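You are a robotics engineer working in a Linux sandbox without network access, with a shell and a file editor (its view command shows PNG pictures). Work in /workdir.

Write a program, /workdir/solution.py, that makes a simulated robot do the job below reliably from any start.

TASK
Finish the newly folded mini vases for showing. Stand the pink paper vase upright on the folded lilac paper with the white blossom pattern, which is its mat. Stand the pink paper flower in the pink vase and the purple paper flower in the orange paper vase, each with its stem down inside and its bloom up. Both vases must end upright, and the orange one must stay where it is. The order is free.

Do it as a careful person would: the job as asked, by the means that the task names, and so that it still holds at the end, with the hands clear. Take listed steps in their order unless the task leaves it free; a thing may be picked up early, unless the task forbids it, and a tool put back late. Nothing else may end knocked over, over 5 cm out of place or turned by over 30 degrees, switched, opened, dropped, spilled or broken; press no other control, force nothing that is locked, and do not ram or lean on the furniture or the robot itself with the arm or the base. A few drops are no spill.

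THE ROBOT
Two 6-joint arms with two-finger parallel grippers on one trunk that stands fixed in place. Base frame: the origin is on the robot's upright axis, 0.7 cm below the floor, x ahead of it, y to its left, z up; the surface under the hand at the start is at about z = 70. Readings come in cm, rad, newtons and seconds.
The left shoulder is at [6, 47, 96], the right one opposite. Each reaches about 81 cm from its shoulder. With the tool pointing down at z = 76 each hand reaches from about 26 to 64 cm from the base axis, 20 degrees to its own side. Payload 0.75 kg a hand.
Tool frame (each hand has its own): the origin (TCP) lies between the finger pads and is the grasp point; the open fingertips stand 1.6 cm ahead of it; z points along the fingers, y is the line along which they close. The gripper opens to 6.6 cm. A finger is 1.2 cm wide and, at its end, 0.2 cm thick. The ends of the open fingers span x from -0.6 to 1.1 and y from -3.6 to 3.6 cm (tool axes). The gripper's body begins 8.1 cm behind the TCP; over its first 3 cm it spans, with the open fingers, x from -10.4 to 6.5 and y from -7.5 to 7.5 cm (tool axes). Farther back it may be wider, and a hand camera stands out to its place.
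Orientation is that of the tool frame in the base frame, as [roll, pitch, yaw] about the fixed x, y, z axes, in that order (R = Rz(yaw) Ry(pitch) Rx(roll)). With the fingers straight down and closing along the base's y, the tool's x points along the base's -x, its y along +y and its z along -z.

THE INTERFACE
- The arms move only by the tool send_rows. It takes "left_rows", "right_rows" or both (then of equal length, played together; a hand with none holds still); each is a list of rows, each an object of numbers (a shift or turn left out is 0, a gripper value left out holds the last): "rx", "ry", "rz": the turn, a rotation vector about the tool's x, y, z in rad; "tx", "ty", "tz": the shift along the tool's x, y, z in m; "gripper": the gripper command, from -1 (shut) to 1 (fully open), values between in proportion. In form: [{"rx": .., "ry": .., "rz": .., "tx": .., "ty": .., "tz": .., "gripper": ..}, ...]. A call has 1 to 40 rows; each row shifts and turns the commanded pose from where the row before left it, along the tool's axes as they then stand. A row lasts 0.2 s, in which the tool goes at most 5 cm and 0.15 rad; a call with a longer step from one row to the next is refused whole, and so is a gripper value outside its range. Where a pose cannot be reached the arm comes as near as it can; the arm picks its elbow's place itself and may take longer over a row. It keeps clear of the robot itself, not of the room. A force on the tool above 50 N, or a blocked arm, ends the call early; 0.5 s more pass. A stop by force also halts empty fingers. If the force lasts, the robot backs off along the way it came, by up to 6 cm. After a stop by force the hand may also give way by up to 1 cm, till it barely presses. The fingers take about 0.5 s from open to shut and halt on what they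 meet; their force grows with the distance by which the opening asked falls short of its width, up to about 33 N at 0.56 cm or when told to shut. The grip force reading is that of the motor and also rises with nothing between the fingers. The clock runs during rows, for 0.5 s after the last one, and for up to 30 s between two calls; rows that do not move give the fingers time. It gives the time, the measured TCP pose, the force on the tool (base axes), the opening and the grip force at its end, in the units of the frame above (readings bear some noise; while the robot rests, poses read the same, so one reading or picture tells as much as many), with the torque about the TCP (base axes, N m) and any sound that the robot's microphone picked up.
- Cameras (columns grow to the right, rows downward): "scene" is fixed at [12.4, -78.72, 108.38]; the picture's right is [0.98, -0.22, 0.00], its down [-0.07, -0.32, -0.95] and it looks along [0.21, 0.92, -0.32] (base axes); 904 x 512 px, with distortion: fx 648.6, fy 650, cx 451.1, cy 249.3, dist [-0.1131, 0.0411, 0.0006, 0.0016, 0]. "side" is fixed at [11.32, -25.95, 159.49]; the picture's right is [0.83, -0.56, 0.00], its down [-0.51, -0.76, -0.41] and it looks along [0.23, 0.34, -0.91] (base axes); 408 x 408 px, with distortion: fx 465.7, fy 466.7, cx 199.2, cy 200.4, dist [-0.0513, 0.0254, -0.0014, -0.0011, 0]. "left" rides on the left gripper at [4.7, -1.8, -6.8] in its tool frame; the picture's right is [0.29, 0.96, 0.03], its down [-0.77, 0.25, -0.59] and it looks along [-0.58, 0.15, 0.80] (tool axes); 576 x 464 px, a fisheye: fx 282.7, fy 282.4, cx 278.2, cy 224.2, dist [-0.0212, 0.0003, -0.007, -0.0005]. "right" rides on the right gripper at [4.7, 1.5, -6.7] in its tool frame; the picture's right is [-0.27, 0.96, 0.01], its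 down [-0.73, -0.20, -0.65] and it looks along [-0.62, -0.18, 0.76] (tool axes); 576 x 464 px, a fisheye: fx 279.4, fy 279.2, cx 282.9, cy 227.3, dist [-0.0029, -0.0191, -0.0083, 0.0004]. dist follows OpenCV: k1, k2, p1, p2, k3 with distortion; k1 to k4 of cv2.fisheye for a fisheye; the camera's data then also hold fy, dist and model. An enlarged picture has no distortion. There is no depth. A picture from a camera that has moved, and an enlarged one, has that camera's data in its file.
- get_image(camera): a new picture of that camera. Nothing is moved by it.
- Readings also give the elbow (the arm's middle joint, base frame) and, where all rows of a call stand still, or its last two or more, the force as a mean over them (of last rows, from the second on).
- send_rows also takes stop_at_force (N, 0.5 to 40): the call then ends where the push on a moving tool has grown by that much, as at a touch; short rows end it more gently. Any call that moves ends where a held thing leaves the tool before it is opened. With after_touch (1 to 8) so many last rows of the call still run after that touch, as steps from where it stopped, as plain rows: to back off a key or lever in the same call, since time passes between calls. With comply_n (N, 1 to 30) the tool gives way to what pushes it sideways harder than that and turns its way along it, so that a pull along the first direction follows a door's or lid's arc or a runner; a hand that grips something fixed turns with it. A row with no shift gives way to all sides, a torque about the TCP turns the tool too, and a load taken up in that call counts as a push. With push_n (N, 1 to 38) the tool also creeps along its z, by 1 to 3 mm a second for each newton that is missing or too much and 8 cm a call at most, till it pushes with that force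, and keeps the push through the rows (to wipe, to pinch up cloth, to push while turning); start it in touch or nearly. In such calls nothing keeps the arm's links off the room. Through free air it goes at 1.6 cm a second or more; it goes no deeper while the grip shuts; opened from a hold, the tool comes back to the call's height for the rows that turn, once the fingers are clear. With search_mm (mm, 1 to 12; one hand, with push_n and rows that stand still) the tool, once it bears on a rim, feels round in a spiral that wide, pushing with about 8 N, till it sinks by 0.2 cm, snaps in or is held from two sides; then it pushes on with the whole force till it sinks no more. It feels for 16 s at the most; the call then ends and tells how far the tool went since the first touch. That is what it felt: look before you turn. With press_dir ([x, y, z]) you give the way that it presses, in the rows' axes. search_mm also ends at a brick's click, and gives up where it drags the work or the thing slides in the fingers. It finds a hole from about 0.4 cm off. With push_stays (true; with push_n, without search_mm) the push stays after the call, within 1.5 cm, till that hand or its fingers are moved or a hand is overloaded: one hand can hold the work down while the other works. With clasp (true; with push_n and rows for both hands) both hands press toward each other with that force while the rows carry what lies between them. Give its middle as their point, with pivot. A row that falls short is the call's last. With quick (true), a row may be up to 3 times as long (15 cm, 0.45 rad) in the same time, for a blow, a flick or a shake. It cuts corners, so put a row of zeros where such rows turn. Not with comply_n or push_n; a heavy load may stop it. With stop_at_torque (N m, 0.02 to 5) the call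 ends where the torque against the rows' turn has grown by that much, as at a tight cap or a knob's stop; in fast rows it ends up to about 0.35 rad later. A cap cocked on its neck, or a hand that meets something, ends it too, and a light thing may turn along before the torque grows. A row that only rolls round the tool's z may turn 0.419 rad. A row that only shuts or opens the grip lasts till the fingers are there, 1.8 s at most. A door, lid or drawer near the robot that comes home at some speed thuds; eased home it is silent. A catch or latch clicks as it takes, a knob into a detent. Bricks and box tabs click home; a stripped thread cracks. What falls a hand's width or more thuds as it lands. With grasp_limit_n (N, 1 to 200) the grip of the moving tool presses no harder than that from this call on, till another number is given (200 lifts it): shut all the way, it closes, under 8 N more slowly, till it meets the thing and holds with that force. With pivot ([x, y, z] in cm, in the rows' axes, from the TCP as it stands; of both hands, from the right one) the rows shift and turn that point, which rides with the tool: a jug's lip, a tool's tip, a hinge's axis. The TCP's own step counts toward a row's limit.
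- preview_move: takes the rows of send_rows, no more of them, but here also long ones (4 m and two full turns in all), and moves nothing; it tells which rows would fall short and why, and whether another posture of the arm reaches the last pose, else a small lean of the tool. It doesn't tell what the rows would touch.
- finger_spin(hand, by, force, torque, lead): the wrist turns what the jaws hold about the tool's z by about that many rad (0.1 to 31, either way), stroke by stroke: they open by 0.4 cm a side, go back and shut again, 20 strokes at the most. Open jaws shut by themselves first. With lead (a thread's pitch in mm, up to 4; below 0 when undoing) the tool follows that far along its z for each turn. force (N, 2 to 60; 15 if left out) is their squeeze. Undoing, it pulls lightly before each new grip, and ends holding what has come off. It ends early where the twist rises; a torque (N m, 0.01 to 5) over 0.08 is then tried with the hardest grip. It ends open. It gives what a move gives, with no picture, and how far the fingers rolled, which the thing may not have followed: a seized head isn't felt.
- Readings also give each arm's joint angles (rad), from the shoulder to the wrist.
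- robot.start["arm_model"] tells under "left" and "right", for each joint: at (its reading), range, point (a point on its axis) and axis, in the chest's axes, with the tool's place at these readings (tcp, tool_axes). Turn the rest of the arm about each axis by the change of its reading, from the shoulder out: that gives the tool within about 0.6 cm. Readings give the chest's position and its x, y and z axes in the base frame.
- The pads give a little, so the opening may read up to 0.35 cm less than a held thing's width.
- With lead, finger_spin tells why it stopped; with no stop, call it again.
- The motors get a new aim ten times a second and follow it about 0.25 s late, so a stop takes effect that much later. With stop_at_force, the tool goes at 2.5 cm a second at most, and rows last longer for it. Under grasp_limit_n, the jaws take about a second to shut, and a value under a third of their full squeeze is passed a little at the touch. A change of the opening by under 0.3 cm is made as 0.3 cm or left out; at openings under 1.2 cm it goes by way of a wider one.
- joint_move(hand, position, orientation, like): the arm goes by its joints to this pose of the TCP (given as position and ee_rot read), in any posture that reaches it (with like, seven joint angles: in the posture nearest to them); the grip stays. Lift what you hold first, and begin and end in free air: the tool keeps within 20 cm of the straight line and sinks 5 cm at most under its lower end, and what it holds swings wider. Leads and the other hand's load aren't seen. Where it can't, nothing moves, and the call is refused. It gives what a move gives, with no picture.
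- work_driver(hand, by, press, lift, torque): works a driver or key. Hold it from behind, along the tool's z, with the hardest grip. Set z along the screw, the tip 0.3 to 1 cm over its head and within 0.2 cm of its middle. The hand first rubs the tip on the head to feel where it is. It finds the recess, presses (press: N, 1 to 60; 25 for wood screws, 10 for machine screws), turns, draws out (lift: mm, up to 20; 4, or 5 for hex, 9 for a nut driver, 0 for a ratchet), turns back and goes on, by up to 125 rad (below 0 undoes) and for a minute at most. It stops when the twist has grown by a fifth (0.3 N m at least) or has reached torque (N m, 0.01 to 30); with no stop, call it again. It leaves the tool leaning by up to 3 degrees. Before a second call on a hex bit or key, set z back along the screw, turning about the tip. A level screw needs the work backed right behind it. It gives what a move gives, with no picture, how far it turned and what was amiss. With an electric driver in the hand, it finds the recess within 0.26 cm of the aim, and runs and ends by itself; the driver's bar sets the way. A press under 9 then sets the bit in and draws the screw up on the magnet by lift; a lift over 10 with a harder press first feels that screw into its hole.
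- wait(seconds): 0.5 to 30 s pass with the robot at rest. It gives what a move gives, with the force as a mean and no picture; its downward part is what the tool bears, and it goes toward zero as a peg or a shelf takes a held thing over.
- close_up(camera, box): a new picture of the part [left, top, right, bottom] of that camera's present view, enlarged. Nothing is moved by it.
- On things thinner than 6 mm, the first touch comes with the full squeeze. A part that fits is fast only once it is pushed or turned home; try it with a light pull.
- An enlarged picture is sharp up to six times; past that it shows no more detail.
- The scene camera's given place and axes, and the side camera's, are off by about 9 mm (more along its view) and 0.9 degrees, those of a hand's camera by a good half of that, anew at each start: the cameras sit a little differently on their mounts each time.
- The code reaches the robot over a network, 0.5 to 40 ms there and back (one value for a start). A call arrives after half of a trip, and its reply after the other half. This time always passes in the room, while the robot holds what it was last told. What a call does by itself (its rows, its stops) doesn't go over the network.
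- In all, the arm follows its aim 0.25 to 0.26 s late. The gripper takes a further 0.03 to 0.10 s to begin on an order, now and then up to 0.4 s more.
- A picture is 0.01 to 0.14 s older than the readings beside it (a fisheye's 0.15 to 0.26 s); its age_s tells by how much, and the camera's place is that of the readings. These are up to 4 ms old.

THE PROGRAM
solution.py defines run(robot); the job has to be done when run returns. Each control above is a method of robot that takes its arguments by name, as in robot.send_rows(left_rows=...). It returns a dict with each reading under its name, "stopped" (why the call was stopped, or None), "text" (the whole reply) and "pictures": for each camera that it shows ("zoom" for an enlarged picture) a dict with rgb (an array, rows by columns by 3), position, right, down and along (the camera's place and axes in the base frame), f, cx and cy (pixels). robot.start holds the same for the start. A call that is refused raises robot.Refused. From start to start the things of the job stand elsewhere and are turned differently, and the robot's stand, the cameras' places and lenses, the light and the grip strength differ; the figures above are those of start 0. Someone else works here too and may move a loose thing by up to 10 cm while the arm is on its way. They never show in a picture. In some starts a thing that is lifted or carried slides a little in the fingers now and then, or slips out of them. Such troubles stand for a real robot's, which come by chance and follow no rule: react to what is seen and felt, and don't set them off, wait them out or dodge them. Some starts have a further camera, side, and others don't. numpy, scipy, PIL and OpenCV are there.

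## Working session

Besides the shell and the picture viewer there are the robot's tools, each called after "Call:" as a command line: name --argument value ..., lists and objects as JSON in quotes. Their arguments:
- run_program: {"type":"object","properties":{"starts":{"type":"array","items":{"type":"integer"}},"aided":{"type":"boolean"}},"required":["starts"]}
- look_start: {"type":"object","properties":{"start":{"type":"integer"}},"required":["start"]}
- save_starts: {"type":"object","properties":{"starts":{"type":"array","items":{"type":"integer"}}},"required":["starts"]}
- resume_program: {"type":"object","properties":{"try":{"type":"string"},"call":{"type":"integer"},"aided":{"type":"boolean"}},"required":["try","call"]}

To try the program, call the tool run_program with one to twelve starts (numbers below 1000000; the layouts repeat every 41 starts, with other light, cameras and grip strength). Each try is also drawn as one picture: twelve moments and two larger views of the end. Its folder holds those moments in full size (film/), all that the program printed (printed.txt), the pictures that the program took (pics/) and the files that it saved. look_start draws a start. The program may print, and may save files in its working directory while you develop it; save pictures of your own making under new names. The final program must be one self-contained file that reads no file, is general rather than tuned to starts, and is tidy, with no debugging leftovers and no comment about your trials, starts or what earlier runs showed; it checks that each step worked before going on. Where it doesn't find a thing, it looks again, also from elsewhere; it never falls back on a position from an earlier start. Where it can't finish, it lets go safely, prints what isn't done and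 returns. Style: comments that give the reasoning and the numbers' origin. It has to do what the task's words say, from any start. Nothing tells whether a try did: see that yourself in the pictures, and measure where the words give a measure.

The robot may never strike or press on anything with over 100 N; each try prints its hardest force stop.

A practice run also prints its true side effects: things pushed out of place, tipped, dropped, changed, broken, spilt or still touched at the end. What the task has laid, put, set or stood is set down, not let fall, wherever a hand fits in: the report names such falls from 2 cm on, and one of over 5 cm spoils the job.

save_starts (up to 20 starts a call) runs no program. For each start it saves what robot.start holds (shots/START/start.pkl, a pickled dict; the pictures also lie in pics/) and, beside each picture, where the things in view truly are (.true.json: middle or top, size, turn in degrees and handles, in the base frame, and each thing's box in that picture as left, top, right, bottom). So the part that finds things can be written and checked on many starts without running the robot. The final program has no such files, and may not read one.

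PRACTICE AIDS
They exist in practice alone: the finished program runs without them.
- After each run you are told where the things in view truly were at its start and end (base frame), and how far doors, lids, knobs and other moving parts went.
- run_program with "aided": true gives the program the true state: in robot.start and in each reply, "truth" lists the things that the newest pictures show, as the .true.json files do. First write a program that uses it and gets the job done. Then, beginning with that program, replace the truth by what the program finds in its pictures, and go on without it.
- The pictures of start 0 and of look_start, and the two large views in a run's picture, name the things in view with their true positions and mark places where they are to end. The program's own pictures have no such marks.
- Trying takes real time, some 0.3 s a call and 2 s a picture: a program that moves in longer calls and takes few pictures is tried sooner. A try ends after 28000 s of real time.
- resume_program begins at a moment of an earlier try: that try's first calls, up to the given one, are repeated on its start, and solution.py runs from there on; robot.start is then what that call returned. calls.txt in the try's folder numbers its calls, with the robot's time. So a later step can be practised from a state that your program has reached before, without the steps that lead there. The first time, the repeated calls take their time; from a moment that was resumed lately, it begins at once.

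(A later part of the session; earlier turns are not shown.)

View /workdir/runs/058_start217/film.png

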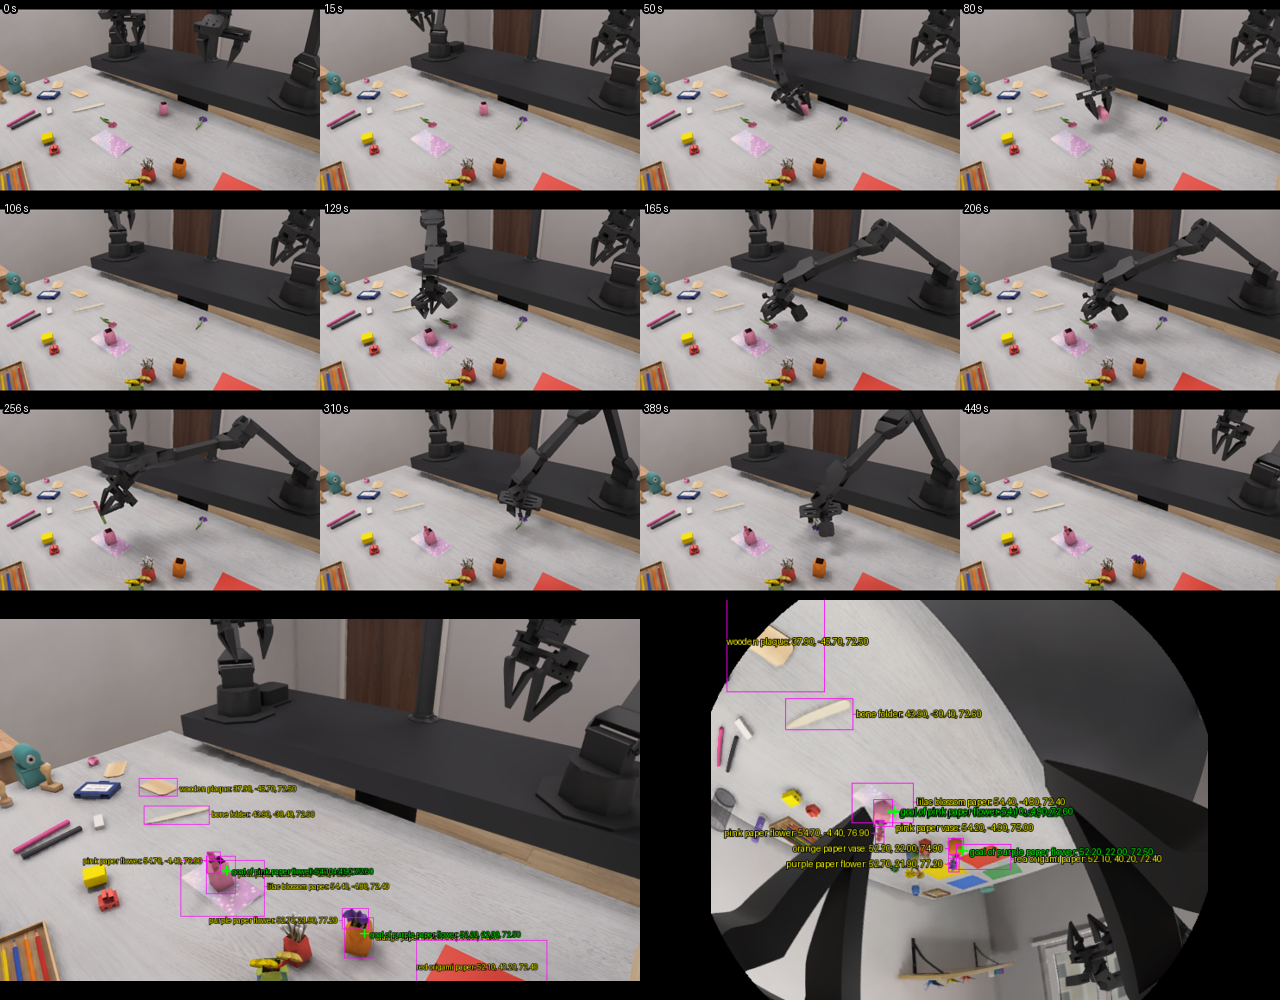

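```bash
cd /workdir && cmp solution.py runs/058_start217/solution.py && echo same; sed -n 1,520p solution.py
```

```text
same
"""Stand the pink paper vase on its mat, and a paper flower in each of the two vases.

A vase's mouth leaves a flower some 3 mm of room, while the hands are read up to 2 cm wrong. So
the program fits outline models of the things to enlarged pictures, and solves from all of these
sightings together for the things' places and for the errors of the cameras and the arms. A flower
is taken with the hand leaning over its bloom: once the stem hangs down, the hand still points a
little downward and stays off the table. What no arm can bring to its goal in one grip is first
set down somewhere handier.

Lengths are in cm and angles in rad. Poses are 4 x 4 matrices; most helpers also take stacks.
"""
import contextlib
import itertools
from collections import namedtuple

import cv2
import numpy as np
from scipy.spatial import ConvexHull, cKDTree
from scipy.spatial.transform import Rotation

X, Y, Z = np.eye(3)


class Setback(Exception):
    """A step did not work. The job goes on with a fresh look at the table."""


# ---------------------------------------------------------------------------------------------
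# Poses
# ---------------------------------------------------------------------------------------------

def shift(offset):
    offset = np.asarray(offset, float)
    pose = np.tile(np.eye(4), offset.shape[:-1] + (1, 1))
    pose[..., :3, 3] = offset
    return pose


def turn(axis, angle=1.0):
    """The turn by the rotation vector axis * angle."""
    vector = np.asarray(axis, float) * np.asarray(angle, float)[..., None]
    pose = shift(np.zeros_like(vector))
    matrix = Rotation.from_rotvec(vector.reshape(-1, 3)).as_matrix()
    pose[..., :3, :3] = matrix.reshape(vector.shape + (3,))
    return pose


def origin(pose):
    return pose[..., :3, 3]


def heading(pose):
    return np.arctan2(pose[1, 0], pose[0, 0])


def inverse(pose):
    return np.linalg.inv(pose)


def carried(pose, points):
    """Points of a pose's own frame, in the frame that the pose is given in."""
    return np.atleast_2d(points) @ pose[..., :3, :3].swapaxes(-1, -2) + origin(pose)[..., None, :]


def nudged(pose, change):
    """The pose shifted by change[:3] and turned about its own origin by change[3:]."""
    at = origin(pose)
    return shift(at + change[..., :3]) @ turn(change[..., 3:]) @ shift(-at) @ pose


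def difference(pose, base):
    """The change that nudges base into pose."""
    matrix = pose[..., :3, :3] @ base[..., :3, :3].swapaxes(-1, -2)
    vector = Rotation.from_matrix(matrix.reshape(-1, 3, 3)).as_rotvec().reshape(matrix.shape[:-1])
    return np.concatenate([origin(pose) - origin(base), vector], -1)


def length(vectors):
    return np.linalg.norm(vectors, axis=-1)


def apart(pose, other):
    """How far two poses differ, with the turn counted on a lever of 5 cm."""
    return length(difference(pose, other) * (1, 1, 1, 5, 5, 5))


def unit(vectors):
    return vectors / length(vectors)[..., None]


def ramp(value, zero, one):
    return np.clip((value - zero) / (one - zero), 0, 1)


def circle(steps):
    return np.arange(steps) * 2 * np.pi / steps


# ---------------------------------------------------------------------------------------------
# Shapes. The figures are the things' proportions, measured from their outlines, for a flower
# 10 cm long. Vases and flowers share one scale, which is found from the pictures.
# ---------------------------------------------------------------------------------------------

VASE_HEIGHT = 5.33
VASE_RADIUS = 2.17          # to the belly and the flaps' tips, across the faces
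STEM_END = -4.98            # a flower's x runs from the stem's end to the bloom, its y to the leaf
STEM_DEPTH = 0.93           # the stem is a strip that stands on its edge
BLOOM_DEPTH = 1.14
FINGERTIP = np.array([0.32, 0.0, 1.6])      # middle of the fingers' end edges, in the tool frame
TIP_WIDTH = 0.98
FULL_GAP = 6.6


class Shape:
    """Convex parts, each with the name of the mask that it shows in ("own": its own colour)."""

    def __init__(self, parts, shows=lambda points: np.ones(len(points), bool)):
        self.points = np.concatenate([points for points, _ in parts])
        ends = np.cumsum([len(points) for points, _ in parts])
        self.parts = [(np.arange(end - len(points), end), mask)
                      for end, (points, mask) in zip(ends, parts)]
        self.shows = shows      # tells real edges from those where the model is cut off
        self.middle = (self.points.min(0) + self.points.max(0)) / 2
        self.coloured = np.concatenate([points for points, mask in parts if mask != "green"])
        self.coloured_middle = (self.coloured.min(0) + self.coloured.max(0)) / 2


def vase_shape():
    """A square foot, a belly, four flaps and the dark square of the mouth; z is its axis."""
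    quarters = turn(Z, circle(4))
    body = [(1.65, 1.65, 0), (2.155, 0.1, 1.29), (2.155, -0.1, 1.29), (1.515, 1.23, 4.68),
            (1.515, -1.23, 4.68), (1.18, 1.18, VASE_HEIGHT)]
    flap = [(1.18, 1.18, VASE_HEIGHT), (1.18, -1.18, VASE_HEIGHT), (1.57, 1.45, 4.39),
            (1.57, -1.45, 4.39), (VASE_RADIUS, 0, 3.52)]
    return Shape([(carried(quarters, body).reshape(-1, 3), "own"),
                  (carried(quarters, (1.12, 1.12, VASE_HEIGHT)).reshape(-1, 3), "mouth")]
                 + [(points, "own") for points in carried(quarters, flap)])


def flower_parts():
    """A wavy stem, a leaf and seven petals, lying on z = 0."""
    stem = [[(x, y + side * half, z) for side in (-1, 1) for z in (low, high)]
            for x, y, half, low, high in (
                (STEM_END, 0.02, 0.10, 0.02, 0.93), (-4.0, -0.09, 0.13, 0.02, 0.93),
                (-3.2, -0.20, 0.15, 0.02, 0.92), (-2.2, -0.44, 0.17, 0.02, 0.92),
                (-1.2, -0.44, 0.19, 0.02, 0.92), (-0.2, -0.38, 0.20, 0.03, 0.93),
                (0.6, -0.20, 0.22, 0.04, 0.93), (1.4, 0.0, 0.21, 0.09, 0.97),
                (3.13, 0.0, 0.19, 0.20, 1.05))]
    leaf = [(x, y + side, z + edge * half) for side in (-0.015, 0.015) for edge in (-1, 1)
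            for x, y, z, half in ((-3.27, -0.10, 0.46, 0.45), (-1.98, 0.37, 0.54, 0.43),
                                  (-0.86, 0.79, 0.60, 0.39), (-0.06, 1.08, 0.65, 0.02))]
    petal = [(0, 0, BLOOM_DEPTH), (0, 0, 0), (1.94, 0, 0), (1.77, 0.37, 0.43), (1.77, -0.37, 0.43),
             (1.33, 0.61, 0.94), (1.33, -0.61, 0.94)]
    petals = carried(shift(3.09 * X) @ turn(Z, 0.831 * np.arange(-3, 4)), petal)
    return ([(np.array(a + b), "green") for a, b in zip(stem, stem[1:])]
            + [(np.array(leaf), "green")] + [(points, "own") for points in petals])


def finger_shape(gap):
    """The last 3 cm of both fingers, in the tool frame."""
    corners = [(-0.17, 0, 1.6), (0.81, 0, 1.6), (-0.17, 0.17, 1.6), (0.81, 0.17, 1.6),
               (-1.25, 0.29, -1.5), (1.72, 0.29, -1.5), (-1.25, 1.57, -1.5), (1.42, 1.57, -1.5)]
    return Shape([(np.array([(x, side * (gap / 2 + y), z) for x, y, z in corners]), "finger")
                  for side in (-1, 1)], shows=lambda points: points[:, 2] > -1.2)


VASE = vase_shape()
FLOWER = Shape(flower_parts())
FLOWER_TOP = Shape([part for part in flower_parts() if part[0][:, 0].min() > -0.5],
                   shows=lambda points: points[:, 0] > 0.4)     # what stands out of a vase


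# ---------------------------------------------------------------------------------------------
# Pictures and outline fitting
# ---------------------------------------------------------------------------------------------

# Hue (degrees), its half range and the least saturation of each paper, with the table as white.
# The ranges end short of the red (about 4), yellow (53) and lilac (-59) things around.
COLOURS = {"pink": (-21, 20, 0.24), "purple": (-95, 22, 0.27), "orange": (28, 14, 0.45),
           "green": (86, 28, 0.24)}


class Picture:
    def __init__(self, data):
        self.data = data
        self.focal = np.array([data["f"], data.get("fy", data["f"])])
        self.centre = np.array([data["cx"], data["cy"]])
        self.size = np.array(data["rgb"].shape[1::-1])
        rgb = cv2.GaussianBlur(data["rgb"].astype(np.float32), (0, 0), 0.8)
        self.rgb = rgb / self.table_colour(rgb[::4, ::4].reshape(-1, 3))
        self.hue, self.saturation, self.value = cv2.split(cv2.cvtColor(self.rgb, cv2.COLOR_RGB2HSV))
        self.masks = {}

    @staticmethod
    def table_colour(pixels):
        """The table is the bright, nearly grey surface: dividing by it removes the colour cast."""
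        high, low = pixels.max(1), pixels.min(1)
        grey = (high - low < 0.3 * high) & (high > 0.4 * np.percentile(high, 97))
        unclipped = grey & (high < 250)
        if unclipped.sum() > 0.3 * grey.sum():
            grey = unclipped
        if not grey.any():
            return np.float32(200)
        return np.median(pixels[grey & (high >= np.median(high[grey]))], 0)

    def mask(self, name):
        """How much each pixel belongs to a class, from 0 to 1."""
        if name not in self.masks:
            if name == "robot":
                mask = ramp(self.value, 0.5, 0.35) * ramp(self.saturation, 0.4, 0.3)
            elif name == "finger":
                mask = ramp(self.value, 0.7, 0.3)
            elif name == "mouth":
                mask = ramp(self.value, 0.55, 0.2) * ramp(self.saturation, 0.15, 0.3)
            else:
                hue, spread, least = COLOURS[name]
                away = np.abs((self.hue - hue + 180) % 360 - 180)
                mask = (ramp(away, spread + 4, spread - 4) * ramp(self.value, 0.04, 0.08)
                        * ramp(self.saturation, least - 0.08, least + 0.08))
            self.masks[name] = mask.astype(np.float32)
        return self.masks[name]

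    def project(self, points):
        """Pixels of points in the camera's frame (x right, y down, z along)."""
        flat = points[..., :2] / np.maximum(points[..., 2:], 0.1)
        model, k = self.data.get("model"), self.data.get("dist")
        if model == "fisheye":
            aside = length(points[..., :2])[..., None] + 1e-9
            angle = np.minimum(np.arctan2(aside, points[..., 2:]), 1.4)
            flat = points[..., :2] / aside * angle * np.polyval([*k[::-1], 1], angle ** 2)
        elif model:
            flat = flat * np.polyval([k[1], k[0], 1], length(flat)[..., None] ** 2)
        return flat * self.focal + self.centre

    def ray(self, pixel):
        """The direction, in the camera's frame, that a pixel of a whole picture looks in."""
        flat = ((np.asarray(pixel) - self.centre) / self.focal).reshape(1, 1, 2)
        lens = cv2.fisheye if self.data.get("model") == "fisheye" else cv2
        dist = np.array(self.data.get("dist", [0.0] * 4), float)
        return unit(np.append(lens.undistortPoints(flat, np.eye(3), dist).ravel(), 1))

    def holds(self, pixels, border=0):
        return ((pixels >= border) & (pixels <= self.size - 1 - border)).all(-1)


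def sampled(image, pixels):
    return cv2.remap(image, pixels.astype(np.float32), None, cv2.INTER_LINEAR,
                     borderMode=cv2.BORDER_REPLICATE)


def paint_hull(canvas, pixels):
    hull = cv2.convexHull(np.round(np.clip(pixels, -4000, 4000) * 8).astype(np.int32))
    cv2.fillConvexPoly(canvas, hull, 1, shift=3)


# pose: the thing in the camera's frame; information: inverse covariance of a nudge of it;
# seen: share of the outline that lies on an edge; match: the same, of what the robot doesn't hide.
Fit = namedtuple("Fit", "pose information seen match")


class OutlineFitter:
    """Fits one shape to one enlarged picture."""

    def __init__(self, picture, shape, colour, scale):
        self.picture, self.shape, self.scale = picture, shape, scale
        self.parts = [(index, colour if mask == "own" else mask) for index, mask in shape.parts]

    def points(self, pose):
        return carried(pose, self.shape.points * self.scale)

    def pixels_per_cm(self, pose):
        depth = carried(pose, self.shape.middle * self.scale)[0, 2]
        return self.picture.focal[0] / max(depth, 1.0)

    def slide(self, pose, slack):
        """Shift the pose across the view to where its area covers its colours best."""
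        picture, density = self.picture, self.pixels_per_cm(pose)
        zoom = min(1.0, 6 / density)       # 6 px a cm still show the stem
        pad = int(slack * density * zoom) + 1
        size = np.maximum(np.round(picture.size * zoom), 1).astype(int)
        pixels = picture.project(self.points(pose)) * size / picture.size + pad
        hidden = cv2.resize(picture.mask("robot"), size, interpolation=cv2.INTER_AREA)
        score = 0
        for name in sorted({name for _, name in self.parts} - {"mouth"}):
            area = np.zeros(size[::-1] + 2 * pad, np.float32)
            for index, mask in self.parts:
                if mask == name:
                    paint_hull(area, pixels[index])
            ring = cv2.dilate(area, np.ones((7, 7))) - area
            found = cv2.resize(picture.mask(name), size, interpolation=cv2.INTER_AREA)
            # Its colour inside counts for it, any other against it; the robot's black is neutral.
            inside = found - 0.5 * np.clip(1 - found - hidden, 0, 1)
            score = (score + cv2.matchTemplate(area, inside, cv2.TM_CCORR)
                     - 0.6 * cv2.matchTemplate(ring, found, cv2.TM_CCORR))
        row, column = np.unravel_index(score.argmax(), score.shape)
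        offset = np.array([pad - column, pad - row, 0]) / zoom / density
        return score.max() / zoom ** 2, shift(offset) @ pose

    def outline(self, pose):
        """Points every 1.5 mm round the outline: own place, outward normal in the picture, mask."""
        picture = self.picture
        corners = picture.project(self.points(pose))
        covered = np.zeros(picture.size[::-1], np.uint8)
        edges = []
        for index, mask in self.parts:
            if mask == "mouth" and inverse(pose)[2, 3] < VASE_HEIGHT * self.scale:
                continue        # hidden from a camera that is lower than the rim
            hull = index[cv2.convexHull(np.float32(corners[index]), returnPoints=False)[:, 0]]
            edges += [(a, b, mask) for a, b in zip(hull, np.roll(hull, -1))]
            if mask != "mouth":
                paint_hull(covered, corners[hull])
        first, last, masks = map(np.array, zip(*edges))
        along = corners[last] - corners[first]
        counts = np.round(length(along) / (0.15 * self.pixels_per_cm(pose))).clip(0, 60).astype(int)
        edge = np.repeat(np.arange(len(edges)), counts)
        share = np.concatenate([(np.arange(n) + 0.5) / max(n, 1) for n in counts])[:, None]
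        own = self.shape.points[first[edge]] * (1 - share) + self.shape.points[last[edge]] * share
        normals = unit(along[edge, ::-1] * (1, -1))
        beside = np.round(picture.project(carried(pose, own * self.scale)) + 2 * normals)
        column, row = beside.clip(0, picture.size - 1).astype(int).T
        free = (covered[row, column] == 0) | (masks[edge] == "mouth") | ~picture.holds(beside)
        keep = free & self.shape.shows(own)
        return own[keep] * self.scale, normals[keep], masks[edge][keep]

    def edges_near(self, pixels, normals, masks, reach):
        """Along each normal, where the mask ends: that pixel, whether it does, whether in view."""
        steps = np.arange(-17, 18) * max(reach / 14, 0.7)
        lines = pixels[:, None] + steps[:, None] * normals[:, None]
        profile = np.zeros(lines.shape[:2], np.float32)
        for name in set(masks):
            profile[masks == name] = sampled(self.picture.mask(name), lines[masks == name])
        robot = sampled(self.picture.mask("robot"), lines) * (masks != "finger")[:, None]
        between = ((steps[1:] + steps[:-1]) / 2).astype(np.float32)
        window = np.array([[0.5, 0.9, 1, 0.9, 0.5]], np.float32)
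        drop = cv2.filter2D(-np.diff(profile), -1, window)
        moment = cv2.filter2D(-np.diff(profile) * between, -1, window)
        best = (drop * np.exp(-0.5 * (between / max(reach, 2)) ** 2))[:, 2:-3].argmax(1) + 2
        each = np.arange(len(best))
        offset = moment[each, best] / np.maximum(drop[each, best], 1e-3)
        inside = self.picture.holds(pixels, border=3)
        # An edge against the robot may be the robot's own, so it is left out.
        found = inside & (drop[each, best] > 0.45) & (robot[each, best + 3] < 0.5)
        return pixels + offset[:, None] * normals, found, inside & (robot[:, 20] < 0.5)

    def refine(self, guess):
        """Pull the outline onto the edges, searching ever less far; None if it finds too few."""
        pose = guess
        # A weak pull to the guess steadies what one view cannot tell: depth and tilt.
        leash = 1 / np.array([2, 2, 1 + 0.1 * guess[2, 3], 0.15, 0.15, 0.15]) ** 2
        for reach in (0.6, 0.5, 0.4, 0.3, 0.2, 0.15, 0.1, 0.1):
            own, normals, masks = self.outline(pose)
            if len(own) < 20:
                return None
            density = self.pixels_per_cm(pose)
            pixels = self.picture.project(carried(pose, own))
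            edges, found, in_view = self.edges_near(pixels, normals, masks, reach * density)
            if found.sum() < 20:
                return None
            noise = max(0.05, reach / 2, 1 / density)
            for _ in range(3):
                points = carried(pose, own)
                pixels = self.picture.project(points)
                miss = ((edges - pixels) * normals).sum(1) / density
                moved = self.picture.project(points + 0.01 * np.eye(3)[:, None]) - pixels
                slope = (moved * normals).sum(2).T / 0.01 / density
                slope = np.hstack([slope, np.cross(points - origin(pose), slope)])
                weight = found / (noise ** 2 + 2 * miss ** 2)
                information = slope.T @ (slope * weight[:, None])
                pull = slope.T @ (weight * miss) - leash * difference(pose, guess)
                pose = nudged(pose, np.linalg.solve(information + np.diag(leash), pull))
        good = (found & (np.abs(miss) < max(0.07, 1 / density))).sum()
        return Fit(pose, information, good / len(own), good / max((in_view | found).sum(), 1))

    def best(self, guesses, slack):
        """The best fit from the few guesses that cover the colours best, or None."""
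        slid = sorted((self.slide(guess, slack) for guess in guesses), key=lambda pair: -pair[0])
        fits = [self.refine(pose) for score, pose in slid[:3] if score > 0]
        return max((fit for fit in fits if fit), key=lambda fit: fit.seen, default=None)


# ---------------------------------------------------------------------------------------------
# One estimate of everything that is uncertain
# ---------------------------------------------------------------------------------------------

class Estimate:
    """Robust least squares over all sightings so far.

    The unknowns are the errors of cameras and arms, the table's height, the things' scale, and a
    place for each look at a thing, since it may have been moved between two looks.
    """

    def __init__(self):
        self.values, self.means, self.spreads = np.zeros((3, 0))
        self.sightings = []
        # Only loose guesses for a table and for mini vases; the cameras settle both.
        self.table_index = self.unknowns([10.0], [75.0])
        self.scale_index = self.unknowns([0.2], [1.05])

    table = property(lambda self: self.values[self.table_index[0]])
    scale = property(lambda self: self.values[self.scale_index[0]])

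    def unknowns(self, spreads, means=0.0):
        index = len(self.values) + np.arange(len(spreads))
        means = np.broadcast_to(means, len(spreads))
        self.values, self.means = np.append(self.values, means), np.append(self.means, means)
        self.spreads = np.append(self.spreads, spreads)
        return index

    def solve(self):
        for step in range(12):
            matrix = np.diag(self.spreads ** -2)
            pull = (self.means - self.values) / self.spreads ** 2
            for sighting in self.sightings:
                index = sighting.index
                trials = np.tile(self.values, (len(index) + 1, 1))
                trials[np.arange(len(index)) + 1, index] += 1e-5
                misses = sighting.miss(trials)
                slope = (misses[1:] - misses[0]).T / 1e-5
                # A new sighting is far off at first, so outliers are discounted only later.
                trusted = step < 2 and sighting.error is None
                weight = 1.0 if trusted else 1 / (1 + misses[0] @ misses[0] / 25)
                matrix[np.ix_(index, index)] += weight * slope.T @ slope
                pull[index] -= weight * slope.T @ misses[0]
            change = np.linalg.solve(matrix, pull)
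            self.values = self.values + change
            if step >= 2 and change @ pull < 0.05:
                break
        for sighting in self.sightings:
            sighting.error = length(sighting.miss(self.values))

    def add(self, sightings):
        """Take in new sightings, and return those that agree with the rest."""
        kept, before = list(sightings), self.values
        self.sightings += kept
        while kept:
            self.solve()
            worst = max(kept, key=lambda sighting: sighting.error)
            if worst.error < 7:       # standard deviations over six numbers; about 2.5 is usual
                break
            kept.remove(worst)
            self.sightings.remove(worst)
            self.values = before
            for sighting in kept:
                sighting.error = None
        return kept


class Place:
    """An unknown pose near a guess: over the table or, with a holder, in that arm's tool frame."""

    def __init__(self, estimate, guess, spreads, holder=None):
        self.estimate, self.holder = estimate, holder
        self.guess = inverse(holder.tool() if holder else shift(estimate.table * Z)) @ guess
        self.own_index = estimate.unknowns(spreads)
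        self.index = np.append(self.own_index, holder.index if holder else estimate.table_index)

    def pose(self, values=None, joints=None):
        values = self.estimate.values if values is None else values
        frame = (self.holder.tool(joints, values) if self.holder
                 else shift(values[..., self.estimate.table_index] * Z))
        return frame @ nudged(self.guess, values[..., self.own_index])


class Sighting:
    """What one fit tells: the pose of a place in a camera's frame, up to the things' scale."""

    def __init__(self, camera, place, fit, scale=None):
        self.camera, self.place, self.fit, self.scale = camera, place, fit, scale
        self.camera_joints = camera.arm and camera.arm.joints
        self.holder_joints = place.holder and place.holder.joints
        self.scale_index = place.estimate.scale_index
        self.index = np.unique(np.concatenate([camera.index, place.index, self.scale_index]))
        self.error = None
        # However sharp the edges: the models are good to 0.5 % in size and half a degree, and an
        # arm's joint readings to about 0.6 mm and 0.15 degrees at the hand.
        distance, ray = length(origin(fit.pose)), unit(origin(fit.pose))
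        across = 0.03
        if camera.arm is not place.holder:
            across = np.hypot(0.06, 0.0025 * distance if camera.arm else 0)
        floor = np.diag([across ** 2] * 3 + [0.01 ** 2] * 3)
        floor[:3, :3] += np.outer(ray, ray) * (0.005 * distance) ** 2
        covariance = np.linalg.inv(fit.information + 1e-4 * np.eye(6)) + floor
        self.weights = np.linalg.inv(np.linalg.cholesky((covariance + covariance.T) / 2))

    def miss(self, values):
        pose = (inverse(self.camera.pose(values, self.camera_joints))
                @ self.place.pose(values, self.holder_joints))
        if self.scale:
            pose[..., :3, 3] *= self.scale / values[..., self.scale_index]
        return difference(pose, self.fit.pose) @ self.weights.T


class Camera:
    def __init__(self, robot, name, estimate, arm=None):
        self.robot, self.name, self.estimate, self.arm = robot, name, estimate, arm
        data = robot.start["pictures"][name]
        self.lens = Picture(data)
        given = shift(data["position"])
        axes = np.column_stack([data["right"], data["down"], data["along"]])
        given[:3, :3] = Rotation.from_matrix(axes).as_matrix()
        self.mount = inverse(arm.tool()) @ given if arm else given
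        # The stated errors: 9 mm and 0.9 degrees, more along the view; half that on a hand.
        self.own_index = estimate.unknowns([0.5, 0.5, 1.2] + [0.009] * 3 if arm
                                           else [0.7, 0.7, 1.5] + [0.014] * 3)
        self.index = np.append(self.own_index, arm.index) if arm else self.own_index

    def pose(self, values=None, joints=None):
        values = self.estimate.values if values is None else values
        pose = self.mount @ nudged(np.eye(4), values[..., self.own_index])
        return self.arm.tool(joints, values) @ pose if self.arm else pose

    def pixels(self, points):
        """Where points of the base frame fall in the whole picture, and whether they are in it."""
        points = carried(inverse(self.pose()), points)
        pixels = self.lens.project(points)
        # Beyond 58 degrees from its axis a fisheye's picture is black.
        return pixels, self.lens.holds(pixels) & (unit(points)[..., 2] > 0.53)

    def picture(self):
        return Picture(self.robot.get_image(camera=self.name)["pictures"][self.name])
```

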